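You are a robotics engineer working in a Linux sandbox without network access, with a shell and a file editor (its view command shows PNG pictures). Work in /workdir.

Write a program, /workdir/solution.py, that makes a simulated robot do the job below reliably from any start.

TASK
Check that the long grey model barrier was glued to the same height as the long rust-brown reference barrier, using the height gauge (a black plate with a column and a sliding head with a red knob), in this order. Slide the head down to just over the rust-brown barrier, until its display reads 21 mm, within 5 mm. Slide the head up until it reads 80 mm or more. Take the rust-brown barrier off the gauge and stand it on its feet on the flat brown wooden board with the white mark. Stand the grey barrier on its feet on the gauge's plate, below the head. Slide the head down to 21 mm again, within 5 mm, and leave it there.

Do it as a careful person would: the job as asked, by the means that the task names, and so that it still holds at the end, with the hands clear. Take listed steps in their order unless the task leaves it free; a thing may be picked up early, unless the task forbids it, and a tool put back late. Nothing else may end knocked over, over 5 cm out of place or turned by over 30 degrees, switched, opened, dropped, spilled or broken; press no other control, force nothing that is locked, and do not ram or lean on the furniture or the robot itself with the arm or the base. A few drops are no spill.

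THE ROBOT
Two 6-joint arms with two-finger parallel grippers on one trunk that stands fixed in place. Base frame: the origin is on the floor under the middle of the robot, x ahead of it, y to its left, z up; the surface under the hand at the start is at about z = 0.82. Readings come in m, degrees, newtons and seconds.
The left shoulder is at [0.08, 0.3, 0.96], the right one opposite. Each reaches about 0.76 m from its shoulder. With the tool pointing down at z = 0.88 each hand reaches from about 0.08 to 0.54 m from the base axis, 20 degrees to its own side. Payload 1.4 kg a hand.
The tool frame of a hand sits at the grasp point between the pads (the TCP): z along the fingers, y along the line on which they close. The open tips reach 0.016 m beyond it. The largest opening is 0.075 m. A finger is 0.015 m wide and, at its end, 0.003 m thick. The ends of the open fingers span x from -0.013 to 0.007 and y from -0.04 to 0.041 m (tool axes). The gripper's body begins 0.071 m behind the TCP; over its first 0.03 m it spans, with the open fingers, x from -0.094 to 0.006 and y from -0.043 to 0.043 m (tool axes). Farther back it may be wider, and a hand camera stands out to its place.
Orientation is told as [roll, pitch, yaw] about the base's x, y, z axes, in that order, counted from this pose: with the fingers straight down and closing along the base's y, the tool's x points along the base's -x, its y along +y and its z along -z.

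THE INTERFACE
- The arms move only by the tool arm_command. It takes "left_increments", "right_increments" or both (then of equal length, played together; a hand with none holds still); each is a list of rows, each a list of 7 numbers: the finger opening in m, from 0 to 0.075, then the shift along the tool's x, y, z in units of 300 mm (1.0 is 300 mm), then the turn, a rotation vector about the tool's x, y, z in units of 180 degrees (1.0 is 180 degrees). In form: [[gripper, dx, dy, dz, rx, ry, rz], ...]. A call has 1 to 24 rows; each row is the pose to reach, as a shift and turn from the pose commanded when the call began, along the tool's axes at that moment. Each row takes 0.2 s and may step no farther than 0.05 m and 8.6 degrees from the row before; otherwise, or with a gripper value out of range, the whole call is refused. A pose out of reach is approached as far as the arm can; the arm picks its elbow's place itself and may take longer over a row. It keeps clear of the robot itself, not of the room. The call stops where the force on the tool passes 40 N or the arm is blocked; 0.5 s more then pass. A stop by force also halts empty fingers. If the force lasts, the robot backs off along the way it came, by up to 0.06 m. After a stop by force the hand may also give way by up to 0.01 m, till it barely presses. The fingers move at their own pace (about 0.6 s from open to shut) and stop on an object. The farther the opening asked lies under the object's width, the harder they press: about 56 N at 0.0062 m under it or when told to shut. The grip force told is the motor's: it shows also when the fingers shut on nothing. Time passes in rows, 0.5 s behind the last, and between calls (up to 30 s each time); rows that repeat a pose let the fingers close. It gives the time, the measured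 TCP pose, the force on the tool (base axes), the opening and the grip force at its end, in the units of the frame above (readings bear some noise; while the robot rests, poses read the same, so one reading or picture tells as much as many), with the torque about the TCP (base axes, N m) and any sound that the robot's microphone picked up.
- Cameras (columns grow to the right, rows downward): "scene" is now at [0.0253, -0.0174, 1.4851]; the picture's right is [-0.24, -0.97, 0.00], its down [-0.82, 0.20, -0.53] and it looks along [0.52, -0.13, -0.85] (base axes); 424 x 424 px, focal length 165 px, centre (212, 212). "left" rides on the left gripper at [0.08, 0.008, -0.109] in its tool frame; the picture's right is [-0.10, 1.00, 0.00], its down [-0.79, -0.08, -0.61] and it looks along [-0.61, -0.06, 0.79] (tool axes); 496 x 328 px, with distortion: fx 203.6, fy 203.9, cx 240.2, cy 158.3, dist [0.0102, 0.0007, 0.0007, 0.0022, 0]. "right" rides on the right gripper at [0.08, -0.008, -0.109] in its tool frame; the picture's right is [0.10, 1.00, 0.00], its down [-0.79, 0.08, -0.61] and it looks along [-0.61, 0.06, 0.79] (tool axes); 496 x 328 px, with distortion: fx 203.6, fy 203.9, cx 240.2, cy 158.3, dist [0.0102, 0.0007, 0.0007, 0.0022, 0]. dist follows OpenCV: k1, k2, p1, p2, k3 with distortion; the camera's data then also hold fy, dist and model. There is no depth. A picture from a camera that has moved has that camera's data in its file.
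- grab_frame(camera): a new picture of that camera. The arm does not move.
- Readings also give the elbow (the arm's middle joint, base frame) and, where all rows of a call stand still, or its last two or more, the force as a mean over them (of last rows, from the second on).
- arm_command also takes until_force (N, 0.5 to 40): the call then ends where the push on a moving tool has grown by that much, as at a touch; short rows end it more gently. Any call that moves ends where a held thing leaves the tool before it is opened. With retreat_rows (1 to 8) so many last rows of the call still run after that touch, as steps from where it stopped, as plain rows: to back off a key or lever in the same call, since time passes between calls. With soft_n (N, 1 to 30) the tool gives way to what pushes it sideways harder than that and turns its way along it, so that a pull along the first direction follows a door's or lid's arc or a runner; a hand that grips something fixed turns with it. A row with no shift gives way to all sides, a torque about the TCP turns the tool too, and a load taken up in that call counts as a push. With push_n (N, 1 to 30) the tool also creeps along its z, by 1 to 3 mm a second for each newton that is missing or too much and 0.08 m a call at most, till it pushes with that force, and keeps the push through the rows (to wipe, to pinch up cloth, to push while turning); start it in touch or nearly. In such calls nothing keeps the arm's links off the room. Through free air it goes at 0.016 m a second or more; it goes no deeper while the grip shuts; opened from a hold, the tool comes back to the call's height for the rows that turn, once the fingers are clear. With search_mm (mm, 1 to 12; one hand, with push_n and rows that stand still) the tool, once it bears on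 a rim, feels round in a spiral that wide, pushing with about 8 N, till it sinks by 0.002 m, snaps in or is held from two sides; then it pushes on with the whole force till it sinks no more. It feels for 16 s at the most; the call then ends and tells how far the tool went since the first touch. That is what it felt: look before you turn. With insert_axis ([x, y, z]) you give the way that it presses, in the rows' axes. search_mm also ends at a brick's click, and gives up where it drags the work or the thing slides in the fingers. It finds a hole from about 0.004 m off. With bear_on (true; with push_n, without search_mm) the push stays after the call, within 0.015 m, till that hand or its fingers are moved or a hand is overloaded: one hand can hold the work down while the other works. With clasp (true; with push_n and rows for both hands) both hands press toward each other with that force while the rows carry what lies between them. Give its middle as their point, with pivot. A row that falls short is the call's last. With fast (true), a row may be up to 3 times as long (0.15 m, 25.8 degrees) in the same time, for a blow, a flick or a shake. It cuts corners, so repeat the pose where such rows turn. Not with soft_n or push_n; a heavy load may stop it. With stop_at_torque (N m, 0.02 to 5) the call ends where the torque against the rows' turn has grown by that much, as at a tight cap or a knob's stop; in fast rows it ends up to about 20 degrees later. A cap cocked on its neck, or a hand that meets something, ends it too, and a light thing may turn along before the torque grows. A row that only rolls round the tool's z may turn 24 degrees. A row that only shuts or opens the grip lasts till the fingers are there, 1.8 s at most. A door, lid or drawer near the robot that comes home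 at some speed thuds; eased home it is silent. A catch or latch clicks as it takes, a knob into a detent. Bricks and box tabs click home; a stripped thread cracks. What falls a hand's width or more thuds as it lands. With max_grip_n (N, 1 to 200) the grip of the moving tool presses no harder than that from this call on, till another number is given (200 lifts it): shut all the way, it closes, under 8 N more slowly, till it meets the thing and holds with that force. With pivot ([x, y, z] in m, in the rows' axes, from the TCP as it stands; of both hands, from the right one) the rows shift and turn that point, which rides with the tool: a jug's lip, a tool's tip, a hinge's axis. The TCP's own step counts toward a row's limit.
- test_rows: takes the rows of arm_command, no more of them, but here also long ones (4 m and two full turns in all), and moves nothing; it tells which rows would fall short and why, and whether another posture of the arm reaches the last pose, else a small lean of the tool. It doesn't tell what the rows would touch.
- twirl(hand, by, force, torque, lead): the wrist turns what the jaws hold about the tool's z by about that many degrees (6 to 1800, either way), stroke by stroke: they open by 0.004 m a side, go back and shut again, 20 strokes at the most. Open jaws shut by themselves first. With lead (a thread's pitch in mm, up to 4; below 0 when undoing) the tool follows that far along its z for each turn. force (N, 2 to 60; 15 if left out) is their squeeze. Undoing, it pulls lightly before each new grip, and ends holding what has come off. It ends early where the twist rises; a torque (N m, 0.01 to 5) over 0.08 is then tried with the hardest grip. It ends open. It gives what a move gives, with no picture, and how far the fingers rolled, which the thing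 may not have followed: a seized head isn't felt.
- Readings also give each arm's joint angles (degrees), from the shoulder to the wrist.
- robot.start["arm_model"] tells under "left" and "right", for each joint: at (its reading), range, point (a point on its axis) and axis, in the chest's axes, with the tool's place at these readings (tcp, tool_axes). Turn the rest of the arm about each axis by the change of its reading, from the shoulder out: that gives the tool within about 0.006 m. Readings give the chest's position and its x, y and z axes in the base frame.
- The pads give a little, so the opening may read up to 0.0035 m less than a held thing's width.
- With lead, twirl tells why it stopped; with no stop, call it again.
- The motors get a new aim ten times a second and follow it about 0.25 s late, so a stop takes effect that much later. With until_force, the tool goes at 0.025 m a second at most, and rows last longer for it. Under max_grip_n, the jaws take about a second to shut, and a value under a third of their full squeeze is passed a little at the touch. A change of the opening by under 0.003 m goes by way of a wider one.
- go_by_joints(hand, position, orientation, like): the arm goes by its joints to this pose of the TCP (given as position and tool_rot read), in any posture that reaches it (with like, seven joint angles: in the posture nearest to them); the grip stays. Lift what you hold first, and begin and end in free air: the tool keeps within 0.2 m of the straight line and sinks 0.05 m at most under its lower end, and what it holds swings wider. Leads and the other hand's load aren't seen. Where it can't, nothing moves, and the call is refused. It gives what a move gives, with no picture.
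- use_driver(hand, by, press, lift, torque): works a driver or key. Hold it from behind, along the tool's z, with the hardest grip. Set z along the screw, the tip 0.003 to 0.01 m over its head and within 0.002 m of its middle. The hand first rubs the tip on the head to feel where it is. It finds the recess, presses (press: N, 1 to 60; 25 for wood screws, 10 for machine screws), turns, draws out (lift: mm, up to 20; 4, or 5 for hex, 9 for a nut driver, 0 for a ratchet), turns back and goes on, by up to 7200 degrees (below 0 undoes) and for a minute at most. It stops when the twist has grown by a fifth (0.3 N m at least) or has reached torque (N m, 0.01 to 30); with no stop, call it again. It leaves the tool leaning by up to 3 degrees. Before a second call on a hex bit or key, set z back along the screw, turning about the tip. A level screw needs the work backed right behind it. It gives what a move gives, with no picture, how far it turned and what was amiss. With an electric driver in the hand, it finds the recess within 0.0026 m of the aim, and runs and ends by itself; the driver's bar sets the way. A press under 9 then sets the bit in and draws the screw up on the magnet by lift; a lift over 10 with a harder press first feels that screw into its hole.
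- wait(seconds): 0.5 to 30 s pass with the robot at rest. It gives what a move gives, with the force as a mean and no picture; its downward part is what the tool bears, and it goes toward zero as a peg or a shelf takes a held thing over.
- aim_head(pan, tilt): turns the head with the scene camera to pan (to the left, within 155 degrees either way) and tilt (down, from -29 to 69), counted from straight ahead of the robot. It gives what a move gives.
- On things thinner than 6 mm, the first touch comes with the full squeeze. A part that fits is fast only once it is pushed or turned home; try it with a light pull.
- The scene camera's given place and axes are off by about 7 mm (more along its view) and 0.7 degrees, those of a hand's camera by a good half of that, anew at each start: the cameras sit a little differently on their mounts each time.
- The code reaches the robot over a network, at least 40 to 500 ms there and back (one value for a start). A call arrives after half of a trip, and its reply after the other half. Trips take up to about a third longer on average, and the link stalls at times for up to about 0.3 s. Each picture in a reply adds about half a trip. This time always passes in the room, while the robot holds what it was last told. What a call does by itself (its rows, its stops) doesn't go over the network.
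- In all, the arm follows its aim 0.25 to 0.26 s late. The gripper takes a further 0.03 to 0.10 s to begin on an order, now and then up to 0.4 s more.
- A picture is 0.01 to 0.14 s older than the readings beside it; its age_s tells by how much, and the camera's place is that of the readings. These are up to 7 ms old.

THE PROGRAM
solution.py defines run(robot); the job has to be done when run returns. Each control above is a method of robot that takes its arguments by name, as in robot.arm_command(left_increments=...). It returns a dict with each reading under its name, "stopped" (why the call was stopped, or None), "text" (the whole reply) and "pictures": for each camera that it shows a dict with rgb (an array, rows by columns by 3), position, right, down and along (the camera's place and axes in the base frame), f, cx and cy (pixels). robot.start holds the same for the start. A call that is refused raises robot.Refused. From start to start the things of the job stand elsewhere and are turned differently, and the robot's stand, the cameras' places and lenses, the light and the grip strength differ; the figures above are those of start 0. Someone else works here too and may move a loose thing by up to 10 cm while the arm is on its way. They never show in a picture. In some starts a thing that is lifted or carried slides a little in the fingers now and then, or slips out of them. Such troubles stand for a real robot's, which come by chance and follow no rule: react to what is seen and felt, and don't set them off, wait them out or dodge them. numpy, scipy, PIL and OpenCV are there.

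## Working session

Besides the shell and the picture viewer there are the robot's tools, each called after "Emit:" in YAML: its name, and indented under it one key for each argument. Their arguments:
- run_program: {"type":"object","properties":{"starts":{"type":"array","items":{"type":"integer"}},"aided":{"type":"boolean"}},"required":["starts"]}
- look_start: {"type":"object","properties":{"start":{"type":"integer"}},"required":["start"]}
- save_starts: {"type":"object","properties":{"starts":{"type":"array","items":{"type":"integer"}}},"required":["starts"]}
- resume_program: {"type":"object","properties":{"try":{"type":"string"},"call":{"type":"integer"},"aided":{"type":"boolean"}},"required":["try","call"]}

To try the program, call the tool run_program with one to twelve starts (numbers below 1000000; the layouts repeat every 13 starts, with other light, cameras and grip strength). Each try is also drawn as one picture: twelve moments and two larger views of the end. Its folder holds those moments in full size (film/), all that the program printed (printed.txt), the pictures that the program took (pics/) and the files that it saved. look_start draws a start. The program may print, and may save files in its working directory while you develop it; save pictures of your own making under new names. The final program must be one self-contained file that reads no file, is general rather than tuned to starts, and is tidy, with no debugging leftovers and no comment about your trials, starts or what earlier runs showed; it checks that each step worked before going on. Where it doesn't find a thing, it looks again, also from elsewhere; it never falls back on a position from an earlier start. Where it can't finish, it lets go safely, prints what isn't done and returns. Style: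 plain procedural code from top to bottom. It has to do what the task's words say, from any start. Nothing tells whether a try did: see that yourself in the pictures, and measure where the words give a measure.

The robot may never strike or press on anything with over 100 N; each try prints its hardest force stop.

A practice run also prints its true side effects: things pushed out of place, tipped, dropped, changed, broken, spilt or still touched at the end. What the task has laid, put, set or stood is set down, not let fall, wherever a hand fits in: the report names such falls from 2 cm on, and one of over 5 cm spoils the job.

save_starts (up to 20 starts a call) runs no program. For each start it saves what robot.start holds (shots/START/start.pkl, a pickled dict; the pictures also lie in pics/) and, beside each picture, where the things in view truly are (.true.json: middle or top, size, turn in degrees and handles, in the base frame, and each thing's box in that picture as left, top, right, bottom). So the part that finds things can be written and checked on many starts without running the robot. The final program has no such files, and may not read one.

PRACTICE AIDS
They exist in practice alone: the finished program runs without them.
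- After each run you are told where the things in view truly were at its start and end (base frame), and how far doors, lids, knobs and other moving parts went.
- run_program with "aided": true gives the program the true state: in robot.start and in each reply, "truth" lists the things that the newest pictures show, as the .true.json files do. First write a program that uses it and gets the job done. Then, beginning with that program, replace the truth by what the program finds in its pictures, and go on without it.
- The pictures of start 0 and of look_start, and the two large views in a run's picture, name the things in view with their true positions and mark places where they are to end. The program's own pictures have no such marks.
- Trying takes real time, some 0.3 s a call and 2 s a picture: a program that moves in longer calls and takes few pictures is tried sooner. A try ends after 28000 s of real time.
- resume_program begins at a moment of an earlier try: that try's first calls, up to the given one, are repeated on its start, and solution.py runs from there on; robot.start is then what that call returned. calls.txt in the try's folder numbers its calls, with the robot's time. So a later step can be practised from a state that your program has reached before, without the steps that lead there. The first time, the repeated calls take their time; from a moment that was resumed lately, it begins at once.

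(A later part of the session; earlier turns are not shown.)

View /workdir/v/all.png

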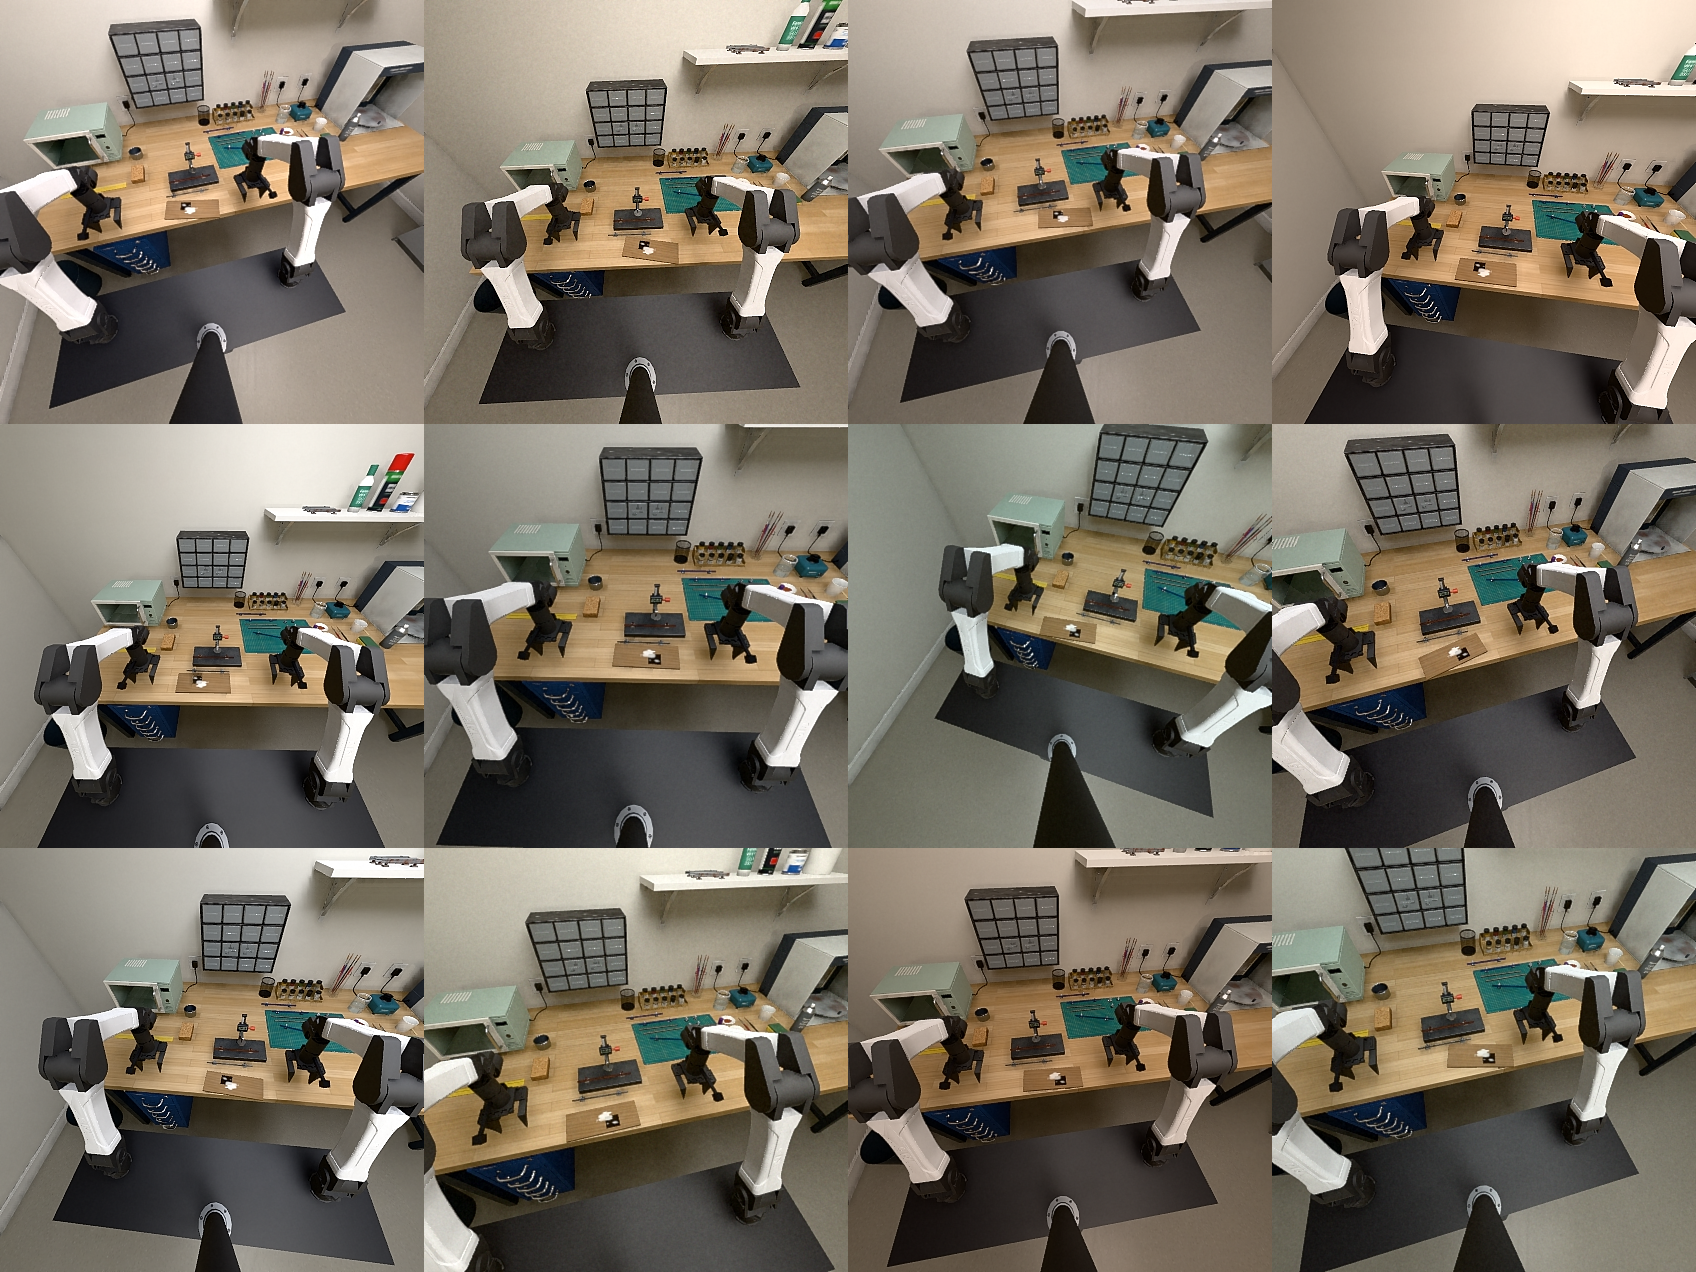

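View /workdir/v/z0.png

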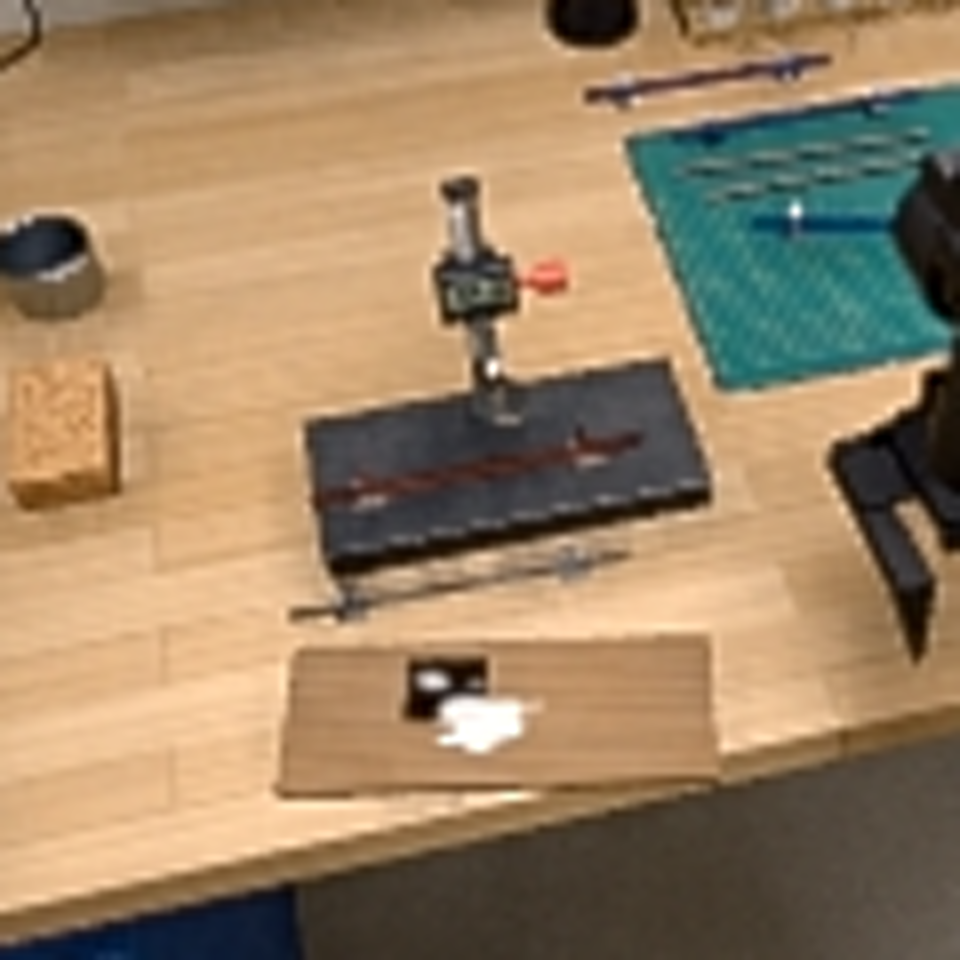

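```bash
cd /workdir; cat > kin.py <<'E'
import numpy as np, pickle
from scipy.spatial.transform import Rotation as Ro
from scipy.optimize import least_squares
R0=np.diag([-1.,1,-1])
def rpy2R(r): return Ro.from_euler('xyz',r,degrees=True).as_matrix()@R0
def R2rpy(R): return Ro.from_matrix(R@R0.T).as_euler('xyz',degrees=True)
ST=pickle.load(open('/workdir/shots/0/start.pkl','rb'))
def fk(hand,q,st=ST,pts=False):
    m=st['arm_model'][hand]
    R=np.eye(3);t=np.zeros(3);P=[]
    for i in range(7):
        a=np.array(m['axis'][i]);p=np.array(m['point'][i])
        P.append(R@p+t+st['chest position'])
        if not a.any(): continue
        r=Ro.from_rotvec(a/np.linalg.norm(a)*np.radians(q[i]-m['at'][i])).as_matrix()
        t=t+R@(p-r@p);R=R@r
    out=(R@np.array(m['tcp'])+t+st['chest position'],R@np.array(m['tool_axes']).T)
    return out+(np.array(P),) if pts else out
def ik(hand,p,R,q0=None,st=ST):
    m=st['arm_model'][hand];idx=[0,1,3,4,5,6]
    rg=np.array(m['range'])[idx]
    q0=np.array(m['at'] if q0 is None else q0,float)
    def full(x):
        q=np.zeros(7);q[idx]=x;return q
    def f(x):
        pp,RR=fk(hand,full(x),st)
        return np.r_[(pp-p)*1000,Ro.from_matrix(RR@R.T).as_rotvec()*200]
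    s=least_squares(f,np.clip(q0[idx],rg[:,0]+.1,rg[:,1]-.1),bounds=(rg[:,0],rg[:,1]))
    return full(s.x),np.linalg.norm(s.fun)
if __name__=='__main__':
    np.set_printoptions(precision=3,suppress=True,linewidth=150)
    print(fk('right',ST['right_joint angles']),rpy2R(ST['right_tool_rot']))
    for p,r in [((.5,-.1,.95),(0,-30,15)),((.52,-.05,.95),(0,-45,0)),((.562,-.05,.86),(30,0,90)),((.562,-.05,.86),(0,-30,90)),((.562,-.05,.86),(0,30,-90)),((.562,-.05,.86),(0,0,90)),((.562,-.05,.86),(0,0,-90))]:
        print(p,r,rpy2R(r)[:,2],rpy2R(r)[:,0],ik('right',np.array(p),rpy2R(r)))
E
python3 kin.py
cat > solution.py <<'E'
import numpy as np, os, sys, pickle
def run(robot):
    print(os.getcwd(), os.listdir('.'), os.path.exists('/workdir/kin.py'))
    print([m for m in dir(robot) if not m.startswith('_')])
    log=[]
    for p,r in [((.42,-.1,.97),(0,0,10)),((.50,-.05,.95),(0,-30,0)),((.52,-.03,.97),(0,-45,0)),((.54,-.12,.95),(0,-30,45)),((.58,-.16,.95),(0,-30,90)),((.47,-.02,.89),(0,-20,0)),((.53,-.16,.885),(0,-25,90))]:
        try:
            o=robot.go_by_joints(hand='right',position=list(p),orientation=list(r))
        except robot.Refused as e:
            print('refused',e);continue
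        print(p,r,o['right_position'],o['right_tool_rot'],o['right_ft_force'],o['t'])
        g=robot.grab_frame(camera='right')
        log.append((o,g))
    print(o['text']);print(g['text']);print(g.keys())
    o=robot.arm_command(right_increments=[[0.02,0,0,-0.1,0,0,0]])
    print(o['text']);print(o['pictures'].keys())
    pickle.dump(log,open('log.pkl','wb'))
E
```

```text
(array([ 0.398, -0.299,  0.884]), array([[-1.   , -0.009,  0.003],
       [-0.009,  1.   , -0.005],
       [-0.003, -0.005, -1.   ]])) [[-1.    -0.009  0.004]
 [-0.009  1.    -0.005]
 [-0.003 -0.005 -1.   ]]
(0.5, -0.1, 0.95) (0, -30, 15) [ 0.483  0.129 -0.866] [-0.837 -0.224 -0.5  ] (array([25.416, 29.621,  0.   , 76.204, 44.582, 95.191,  9.051]), np.float64(3.2933073943545496e-12))
(0.52, -0.05, 0.95) (0, -45, 0) [ 0.707  0.    -0.707] [-0.707  0.    -0.707] (array([ 33.797,  30.064,   0.   ,  81.171,  29.036, 113.167,  25.334]), np.float64(2.3419138898519656e-13))
(0.562, -0.05, 0.86) (30, 0, 90) [-0.5    0.    -0.866] [-0. -1.  0.] (array([ 26.968,  72.706,   0.   ,  20.691,  88.   ,  77.224, -64.047]), np.float64(112.47772171201294))
(0.562, -0.05, 0.86) (0, -30, 90) [ 0.     0.5   -0.866] [-0.    -0.866 -0.5  ] (array([ 22.237,  74.661,   0.   ,  13.753,  77.887,  62.481, -64.287]), np.float64(5.470364977888223))
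(0.562, -0.05, 0.86) (0, 30, -90) [-0.     0.5   -0.866] [-0.     0.866  0.5  ] (array([ 14.387,  63.67 ,   0.   ,  45.048,  63.109,  61.033, 106.507]), np.float64(1.6259907488005405e-13))
(0.562, -0.05, 0.86) (0, 0, 90) [ 0.  0. -1.] [-0. -1.  0.] (array([ 30.483,  74.984,   0.   ,  13.753,  82.433,  90.269, -60.962]), np.float64(40.65744610215732))
(0.562, -0.05, 0.86) (0, 0, -90) [ 0.  0. -1.] [-0.  1.  0.] (array([ 22.285,  74.698,   0.   ,  13.811,  88.   ,  89.86 , 112.874]), np.float64(16.000639093251987))
```

Emit:
run_program:
  starts: [2]
  aided: true

```text
start 2: the program ran to its end; ended at 10 s after 13 calls; force stops 0; side effects: none; picture: runs/003_start2/film.png
truly, at the start (base frame, m): height gauge head middle [0.607, -0.024, 0.943], slid to 0.0588 (shut 0.0, open 0.095); rusty model barrier middle [0.562, 0.0, 0.854], turned -90.0 degrees; diorama base board middle [0.418, -0.105, 0.824], turned 82.0 degrees; grey model barrier middle [0.495, 0.025, 0.829], turned -91.0 degrees; height gauge plate top [0.562, -0.02, 0.845], turned -90.0 degrees; sanding block middle [0.68, 0.26, 0.835], turned 0.0 degrees; ruler middle [0.63, 0.48, 0.821], turned -90.0 degrees; height gauge middle [0.58, -0.02, 0.915], turned -90.0 degrees; glued barrier rail middle [0.74, -0.341, 0.836], turned -106.0 degrees; cutting mat middle [0.765, -0.4, 0.821], turned -90.0 degrees; top drawer middle [0.518, 0.44, 0.537], slid to 0.0 (shut 0.0, open 0.315); barrier rail middle [0.822, -0.325, 0.825], turned -89.0 degrees; offcut tin middle [0.84, 0.265, 0.84], turned -90.0 degrees
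truly, at the end (base frame, m): height gauge head middle [0.607, -0.024, 0.943], slid to 0.0588 (shut 0.0, open 0.095); rusty model barrier middle [0.562, 0.0, 0.854], turned -90.0 degrees; diorama base board middle [0.418, -0.105, 0.824], turned 82.0 degrees; grey model barrier middle [0.495, 0.025, 0.829], turned -91.0 degrees; height gauge plate top [0.562, -0.02, 0.845], turned -90.0 degrees; height gauge middle [0.58, -0.02, 0.915], turned -90.0 degrees; sanding block middle [0.68, 0.26, 0.835], turned 0.0 degrees; ruler middle [0.63, 0.48, 0.821], turned -90.0 degrees; cutting mat middle [0.765, -0.4, 0.821], turned -90.0 degrees; barrier rail middle [0.822, -0.325, 0.825], turned -89.0 degrees; barrier rail middle [0.854, -0.31, 0.825], turned -91.0 degrees; top drawer middle [0.518, 0.44, 0.537], slid to 0.0 (shut 0.0, open 0.315); blue model barrier middle [0.895, -0.315, 0.832], turned -88.0 degrees; offcut tin middle [0.84, 0.265, 0.84], turned -90.0 degrees
truly, parts that move: height gauge head slides from 0 (shut) to 95 (open) mm: 58.8 at the start, 58.8 to 58.8 on the way, 58.8 at the end; top drawer slides from 0 (shut) to 315 (open) mm: 0 at the start, 0 to 0 on the way, 0 at the end; drying box power key slides from 0 (shut) to 2 (open) mm: -0 at the start, -0 to -0 on the way, -0 at the end
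/workdir/runs/003_start2 ['.link', 'solution.py', 'printed.txt', 'pics'] True
['Refused', 'start']
refused it found no way there; nothing moved
(0.5, -0.05, 0.95) (0, -30, 0) [0.497, -0.0461, 0.9513] [0.6, -29.9, 0.5] [-9.5, -5.6, -3.2] 1.4
(0.52, -0.03, 0.97) (0, -45, 0) [0.521, -0.03, 0.9621] [-0.1, -43.7, -0.1] [6.0, 4.1, 1.2] 2.8
(0.54, -0.12, 0.95) (0, -30, 45) [0.5407, -0.1213, 0.9535] [-0.4, -30.1, 44.8] [-9.6, -3.0, -2.5] 4.3
refused it found no way there; nothing moved
(0.47, -0.02, 0.89) (0, -20, 0) [0.4706, -0.0185, 0.8944] [0.5, -20.3, 0.3] [-7.0, -4.9, -2.9] 6.1
(0.53, -0.16, 0.885) (0, -25, 90) [0.531, -0.1605, 0.8885] [-0.6, -24.7, 90.1] [-4.5, -0.6, -0.4] 8.0
t: 8.0
left_position: [0.3969, 0.2974, 0.8851]
left_tool_rot: [-0.3, 0.1, -0.5]
left_ft_force: [0.3, -0.3, -0.4]
left_torque: [0.01, -0.01, 0.01]
left_grip_width: 0.075
left_grip_force: 0.0
left_joint angles: [0.3, 26.7, 0.0, 93.2, 60.1, 89.7, -0.2]
left_elbow: [0.199, 0.2991, 1.1959]
right_position: [0.531, -0.1605, 0.8885]
right_tool_rot: [-0.6, -24.7, 90.1]
right_ft_force: [-4.5, -0.6, -0.4]
right_torque: [-0.07, -0.03, -0.06]
right_grip_width: 0.075
right_grip_force: 0.0
right_joint angles: [13.2, 49.6, 0.0, 54.1, 69.7, 66.1, -75.4]
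right_elbow: [0.2749, -0.2499, 1.131]
chest position: [0.0, -0.0, 0.9602]
chest axes: [[1.0, -0.0001, 0.0], [0.0001, 1.0, 0.0], [0.0, 0.0, 1.0]]
head pan, tilt: [-10.6, 56.6]
taken
dict_keys(['stopped', 'text', 'taken', 'truth', 'pictures'])
t: 9.7
left_position: [0.3969, 0.2975, 0.8851]
left_tool_rot: [-0.3, 0.1, -0.5]
left_ft_force: [-0.1, -0.8, 0.0]
left_torque: [0.0, 0.04, -0.03]
left_grip_width: 0.075
left_grip_force: 0.1
left_joint angles: [0.3, 26.7, 0.0, 93.2, 60.1, 89.7, -0.2]
left_elbow: [0.199, 0.2991, 1.1959]
right_position: [0.5279, -0.1743, 0.909]
right_tool_rot: [0.4, -24.7, 89.9]
right_ft_force: [-5.5, -0.5, -2.6]
right_torque: [-0.04, -0.04, -0.06]
right_grip_width: 0.0203
right_grip_force: 0.2
right_joint angles: [11.6, 49.7, 0.0, 49.3, 76.2, 65.8, -77.4]
right_elbow: [0.2769, -0.2559, 1.1308]
right joints allow a turn about the tool's z of: [40.0, -40.0]
chest position: [0.0, -0.0, 0.9602]
chest axes: [[1.0, 0.0, 0.0], [0.0, 1.0, 0.0], [0.0, 0.0, 1.0]]
head pan, tilt: [-10.6, 56.6]
dict_keys([])
```

```bash
cd /workdir; ls runs/003_start2 runs/003_start2/pics runs/003_start2/film; cat runs/003_start2/calls.txt | cut -c1-200; cat > mont.py <<'E'
import sys,cv2,numpy as np
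def mont(ims,out,cols=2,s=1):
    ims=[cv2.resize(i,None,fx=s,fy=s,interpolation=cv2.INTER_CUBIC if s>1 else cv2.INTER_AREA) for i in ims]
    h=max(i.shape[0] for i in ims);w=max(i.shape[1] for i in ims)
    ims=[cv2.copyMakeBorder(i,0,h-i.shape[0],0,w-i.shape[1],0) for i in ims]
    while len(ims)%cols: ims.append(np.zeros_like(ims[0]))
    cv2.imwrite(out,np.vstack([np.hstack(ims[i:i+cols]) for i in range(0,len(ims),cols)]))
if __name__=='__main__':
    mont([cv2.imread(f) for f in sys.argv[4:]],sys.argv[1],int(sys.argv[2]),float(sys.argv[3]))
E
python3 mont.py v/a.png 2 1.7 $(ls runs/003_start2/pics/*right.png | tail -5)
```

```text
runs/003_start2:
calls.txt
film
film.png
log.pkl
pics
printed.txt
solution.py

runs/003_start2/film:
00_0s.png
01_0s.png
02_0s.png
03_6s.png
04_6s.png
05_6s.png
06_6s.png
07_6s.png
08_6s.png
09_10s.png
10_10s.png
11_10s.png

runs/003_start2/pics:
000_left.json
000_left.png
000_right.json
000_right.png
000_scene.json
000_scene.png
003_right.json
003_right.png
005_right.json
005_right.png
007_right.json
007_right.png
011_right.json
011_right.png
013_right.json
013_right.png
1 1.4 s go_by_joints
2 1.6 s grab_frame
3 2.8 s go_by_joints
4 3.0 s grab_frame
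5 4.3 s go_by_joints
6 4.5 s grab_frame
7 6.1 s go_by_joints
8 6.3 s grab_frame
9 8.0 s go_by_joints
10 8.2 s grab_frame
11 9.7 s arm_command
```

View /workdir/v/a.png

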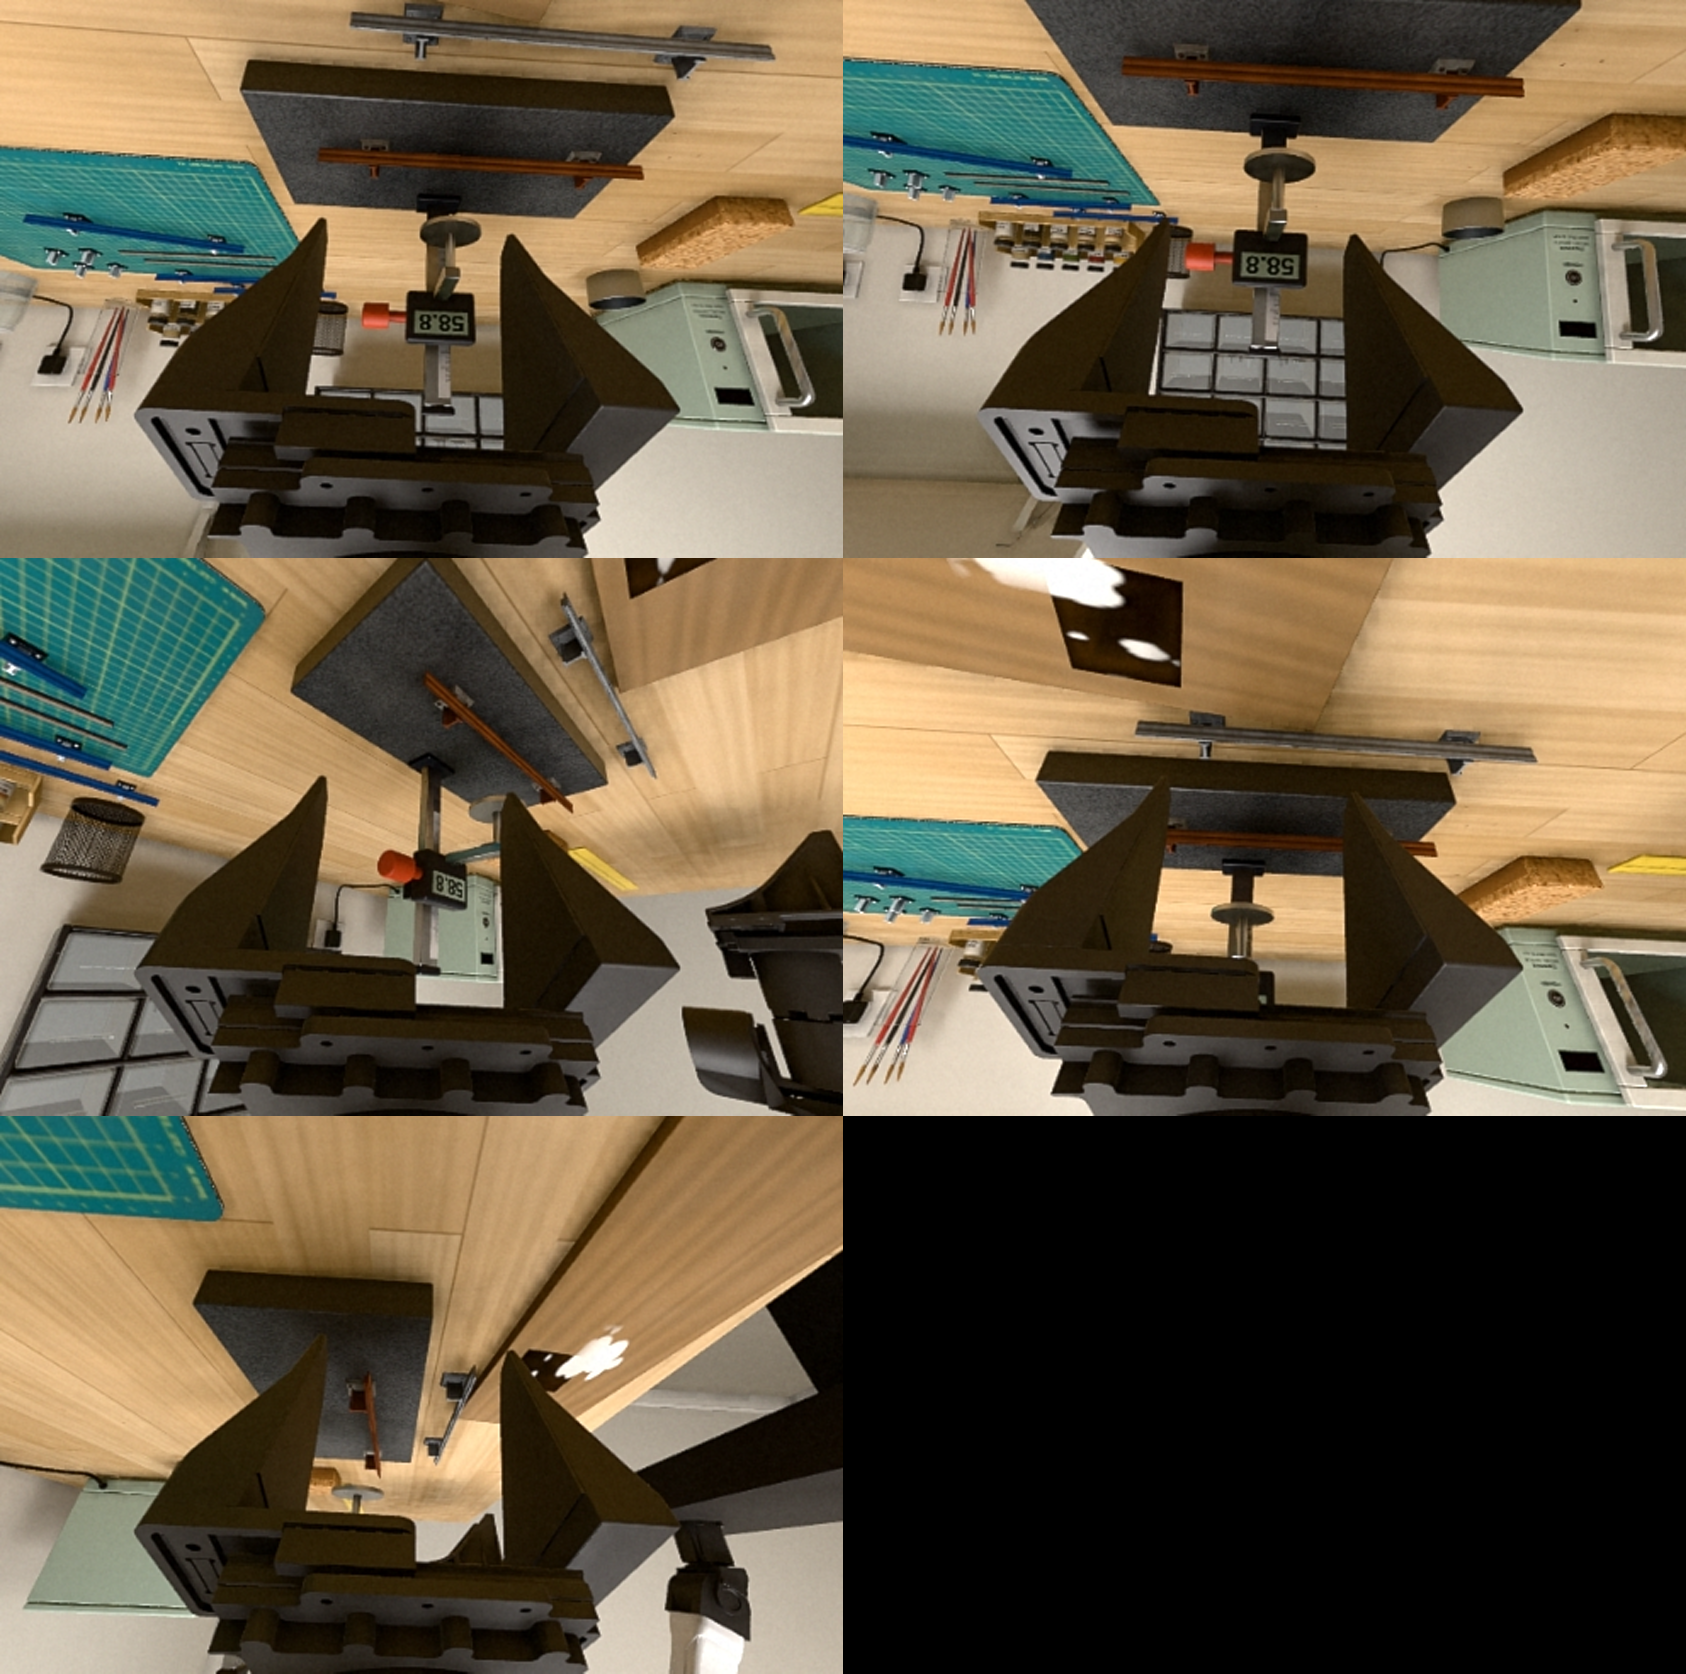

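View /workdir/runs/003_start2/film.png

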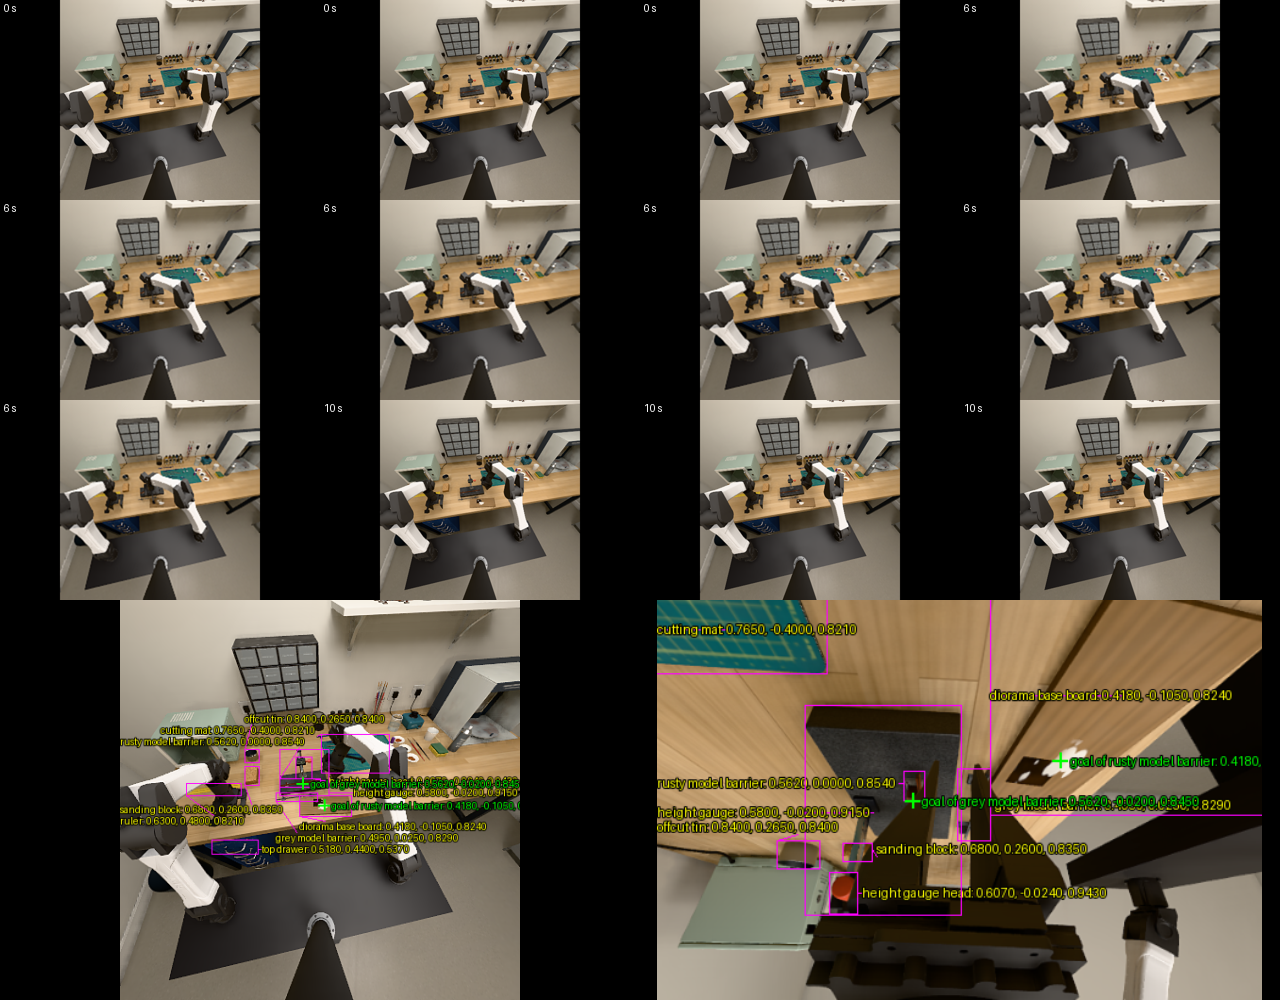

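```bash
cd /workdir; python3 -c "
import cv2,numpy as np
from mont import mont
P='runs/003_start2/pics/'
def c(n,x0,y0,x1,y1,s):
    return cv2.resize(cv2.imread(P+n+'_right.png')[y0:y1,x0:x1][::-1,::-1],None,fx=s,fy=s,interpolation=cv2.INTER_CUBIC)
mont([c('007',210,10,400,250,3.2),c('013',180,130,300,250,6.4)],'v/a.png',2,1)
"
python3 -c "
import pickle
l=pickle.load(open('/workdir/runs/003_start2/log.pkl','rb'))
for o,g in l[:3]:
  print([(t['name'],t.get('box')) for t in g['truth'] if 'barrier' in t['name'] or 'gauge' in t['name']])
"
```

```text
[('height gauge head', None), ('rusty model barrier', None), ('grey model barrier', None), ('height gauge plate', None), ('height gauge', None), ('glued barrier post', None), ('glued barrier rail', None), ('barrier rail', None)]
[('height gauge head', None), ('rusty model barrier', None), ('grey model barrier', None), ('height gauge plate', None), ('height gauge', None), ('glued barrier post', None), ('glued barrier rail', None), ('barrier rail', None)]
[('height gauge head', None), ('rusty model barrier', None), ('grey model barrier', None), ('height gauge plate', None), ('height gauge', None), ('glued barrier post', None), ('glued barrier rail', None), ('barrier rail', None), ('barrier rail', None), ('blue model barrier', None)]
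```

View /workdir/v/a.png

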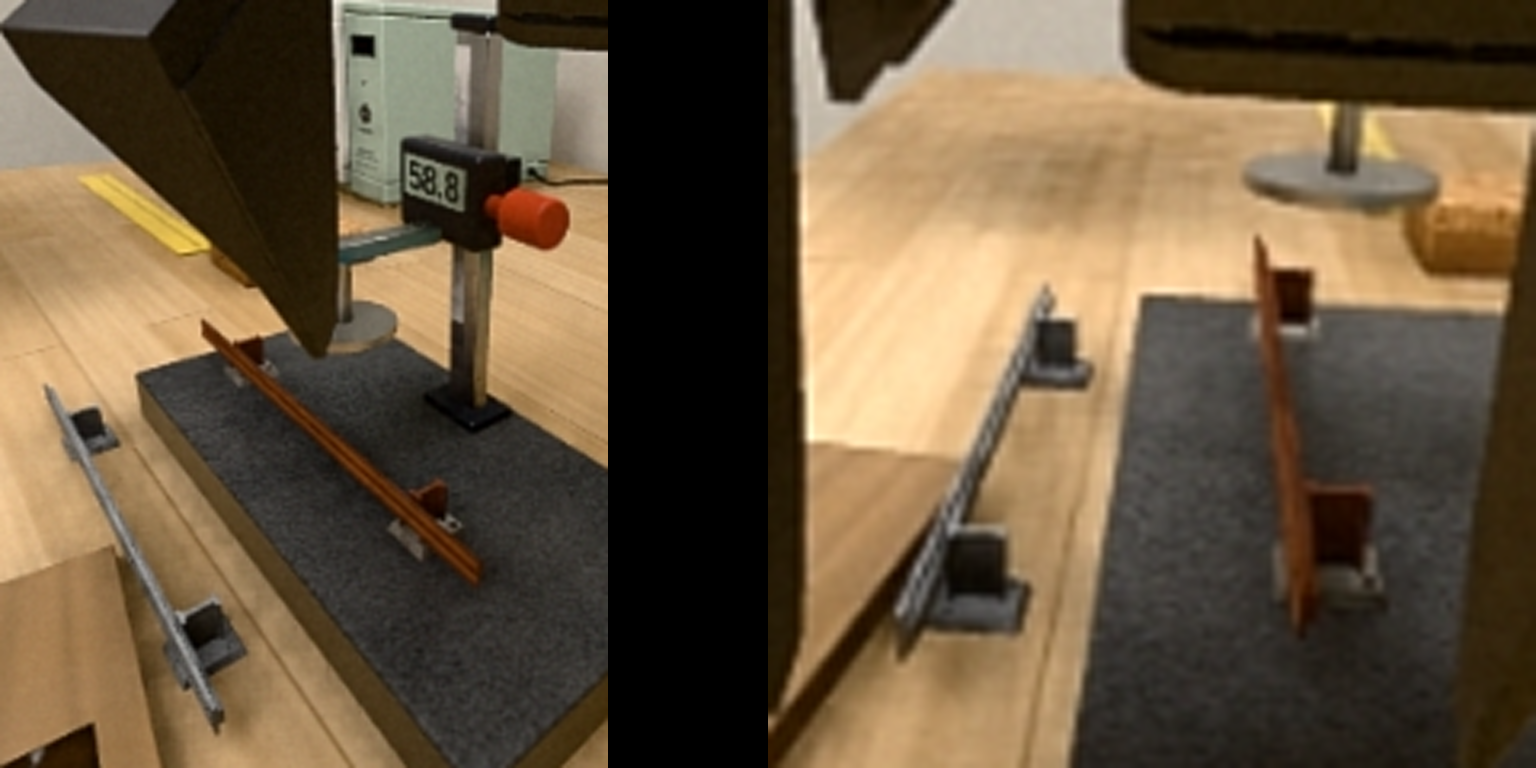

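```bash
cd /workdir; cat > reach.py <<'E'
from kin import *
np.set_printoptions(precision=0,suppress=True,linewidth=150)
def Rg(hand,camtop,lean,tilt,yaw=0):
    s=1 if hand=='left' else -1
    base=rpy2R((0,0,90*s if camtop else -90*s))
    return Ro.from_euler('z',yaw,degrees=True).as_matrix()@Ro.from_euler('y',-tilt,degrees=True).as_matrix()@Ro.from_euler('x',-s*lean,degrees=True).as_matrix()@base
if __name__=='__main__':
  for gx,gy in [(.63,-.07),(.58,-.07),(.58,.03)]:
    for hand,dy in (('left',.03),('right',-.02)):
        for camtop in (1,0):
            out=[]
            for lean in (10,20,30):
                for tilt in range(0,50,2):
                    q,e=ik(hand,np.array([gx-.025,gy+dy,.875]),Rg(hand,camtop,lean,tilt))
                    if e<.1 and q[3]>28: break
                out.append((lean,tilt,q[[0,3,4,5,6]]))
            print(gx,gy,hand,camtop,out)
E
python3 reach.py | sed 's/array//g'
cat > solution.py <<'E'
import numpy as np, os, sys, pickle
def run(robot):
    log=[]
    def go(h,p,r):
        try:
            return robot.go_by_joints(hand=h,position=list(p),orientation=list(r))
        except robot.Refused as e:
            print('refused',h,p,r,e)
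    go('left',(.36,.17,.93),(0,-52,-90))
    for r in [(0,0,0),(0,0,-90),(0,0,80)]:
        o=go('right',(.36,-.06,.87),r)
        log.append((o,robot.grab_frame(camera='left')))
    o=robot.arm_command(right_increments=[[0.0,0,0,0,0,0,0]])
    log.append((o,robot.grab_frame(camera='left')))
    log.append((o,robot.grab_frame(camera='right')))
    print(o['right_grip_width'],o['right_grip_force'])
    pickle.dump(log,open('log.pkl','wb'))
E
```

```text
0.63 -0.07 left 1 [(10, 26, ([ 29.,  35.,  51.,  93., 116.])), (20, 22, ([ 26.,  37.,  49.,  81., 114.])), (30, 18, ([ 23.,  36.,  48.,  69., 114.]))]
0.63 -0.07 left 0 [(10, 38, ([ 39.,  28.,  44., 104., -59.])), (20, 32, ([ 36.,  35.,  42.,  91., -60.])), (30, 26, ([ 32.,  35.,  42.,  77., -61.]))]
0.63 -0.07 right 1 [(10, 12, ([ 15.,  28.,  71.,  83., 105.])), (20, 10, ([ 12.,  31.,  68.,  73., 103.])), (30, 8, ([ 10.,  31.,  66.,  62., 101.]))]
0.63 -0.07 right 0 [(10, 20, ([ 25.,  33.,  60.,  89., -67.])), (20, 16, ([ 21.,  33.,  61.,  77., -69.])), (30, 12, ([ 18.,  29.,  64.,  65., -71.]))]
0.58 -0.07 left 1 [(10, 32, ([ 33.,  74.,  27.,  98., 118.])), (20, 8, ([ 27.,  34.,  64.,  76., 118.])), (30, 2, ([ 24.,  32.,  64.,  64., 117.]))]
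0.58 -0.07 left 0 [(10, 28, ([ 41.,  34.,  53., 100., -54.])), (20, 20, ([ 37.,  32.,  55.,  85., -56.])), (30, 14, ([ 33.,  35.,  54.,  72., -56.]))]
0.58 -0.07 right 1 [(10, 0, ([ 16.,  29.,  82.,  80., 106.])), (20, 0, ([ 13.,  44.,  72.,  71., 104.])), (30, 0, ([ 10.,  52.,  64.,  61., 102.]))]
0.58 -0.07 right 0 [(10, 8, ([ 25.,  29.,  75.,  84., -65.])), (20, 4, ([ 22.,  30.,  75.,  73., -67.])), (30, 0, ([ 18.,  28.,  76.,  62., -69.]))]
0.58 0.03 left 1 [(10, 2, ([ 19.,  29.,  80.,  81., 109.])), (20, 0, ([ 16.,  38.,  73.,  71., 107.])), (30, 0, ([ 13.,  49.,  63.,  61., 105.]))]
0.58 0.03 left 0 [(10, 12, ([ 29.,  32.,  69.,  87., -62.])), (20, 8, ([ 25.,  36.,  67.,  75., -64.])), (30, 4, ([ 22.,  38.,  66.,  64., -65.]))]
0.58 0.03 right 1 [(10, 10, ([ 27.,  35.,  68.,  86., 117.])), (20, 4, ([ 24.,  31.,  70.,  73., 115.])), (30, 0, ([ 21.,  35.,  66.,  62., 114.]))]
0.58 0.03 right 0 [(10, 22, ([ 37.,  32.,  60.,  95., -56.])), (20, 16, ([ 33.,  35.,  58.,  82., -58.])), (30, 10, ([ 30.,  35.,  58.,  69., -59.]))]
```

Emit:
run_program:
  starts: [4]
  aided: true

```text
start 4: the program ran to its end; ended at 6 s after 10 calls; force stops 0; side effects: none; picture: runs/004_start4/film.png
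truly, at the start (base frame, m): height gauge head middle [0.607, -0.024, 0.943], slid to 0.0588 (shut 0.0, open 0.095); rusty model barrier middle [0.562, 0.0, 0.854], turned -90.0 degrees; diorama base board middle [0.429, 0.044, 0.824], turned 90.0 degrees; grey model barrier middle [0.495, 0.025, 0.829], turned -91.0 degrees; height gauge plate top [0.562, -0.02, 0.845], turned -90.0 degrees; sanding block middle [0.68, 0.26, 0.835], turned 0.0 degrees; ruler middle [0.63, 0.48, 0.821], turned -90.0 degrees; height gauge middle [0.58, -0.02, 0.915], turned -90.0 degrees; glued barrier rail middle [0.74, -0.341, 0.836], turned -106.0 degrees; glued barrier post middle [0.766, -0.274, 0.832], turned -106.0 degrees; cutting mat middle [0.765, -0.4, 0.821], turned -90.0 degrees; top drawer middle [0.518, 0.44, 0.537], slid to 0.0 (shut 0.0, open 0.315); barrier rail middle [0.822, -0.325, 0.825], turned -89.0 degrees; offcut tin middle [0.84, 0.265, 0.84], turned -90.0 degrees
truly, at the end (base frame, m): height gauge head middle [0.607, -0.024, 0.943], slid to 0.0588 (shut 0.0, open 0.095); rusty model barrier middle [0.562, 0.0, 0.854], turned -90.0 degrees; diorama base board middle [0.429, 0.044, 0.824], turned 90.0 degrees; grey model barrier middle [0.495, 0.025, 0.829], turned -91.0 degrees; height gauge plate top [0.562, -0.02, 0.845], turned -90.0 degrees; height gauge middle [0.58, -0.02, 0.915], turned -90.0 degrees; sanding block middle [0.68, 0.26, 0.835], turned 0.0 degrees; ruler middle [0.63, 0.48, 0.821], turned -90.0 degrees
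truly, parts that move: height gauge head slides from 0 (shut) to 95 (open) mm: 58.8 at the start, 58.8 to 58.8 on the way, 58.8 at the end; top drawer slides from 0 (shut) to 315 (open) mm: 0 at the start, 0 to 0 on the way, 0 at the end
refused right (0.36, -0.06, 0.87) (0, 0, -90) it found no way there; nothing moved
0.0 37.6
```

```bash
cd /workdir; python3 -c "
import pickle,cv2
from mont import mont
l=pickle.load(open('runs/004_start4/log.pkl','rb'))
ims=[list(g['pictures'].values())[0]['rgb'][::-1,::-1,::-1].copy() for o,g in l]
mont([ims[i] for i in (0,2,3,4)],'v/a.png',2,1.6)
"
```

```text
(no output)
```

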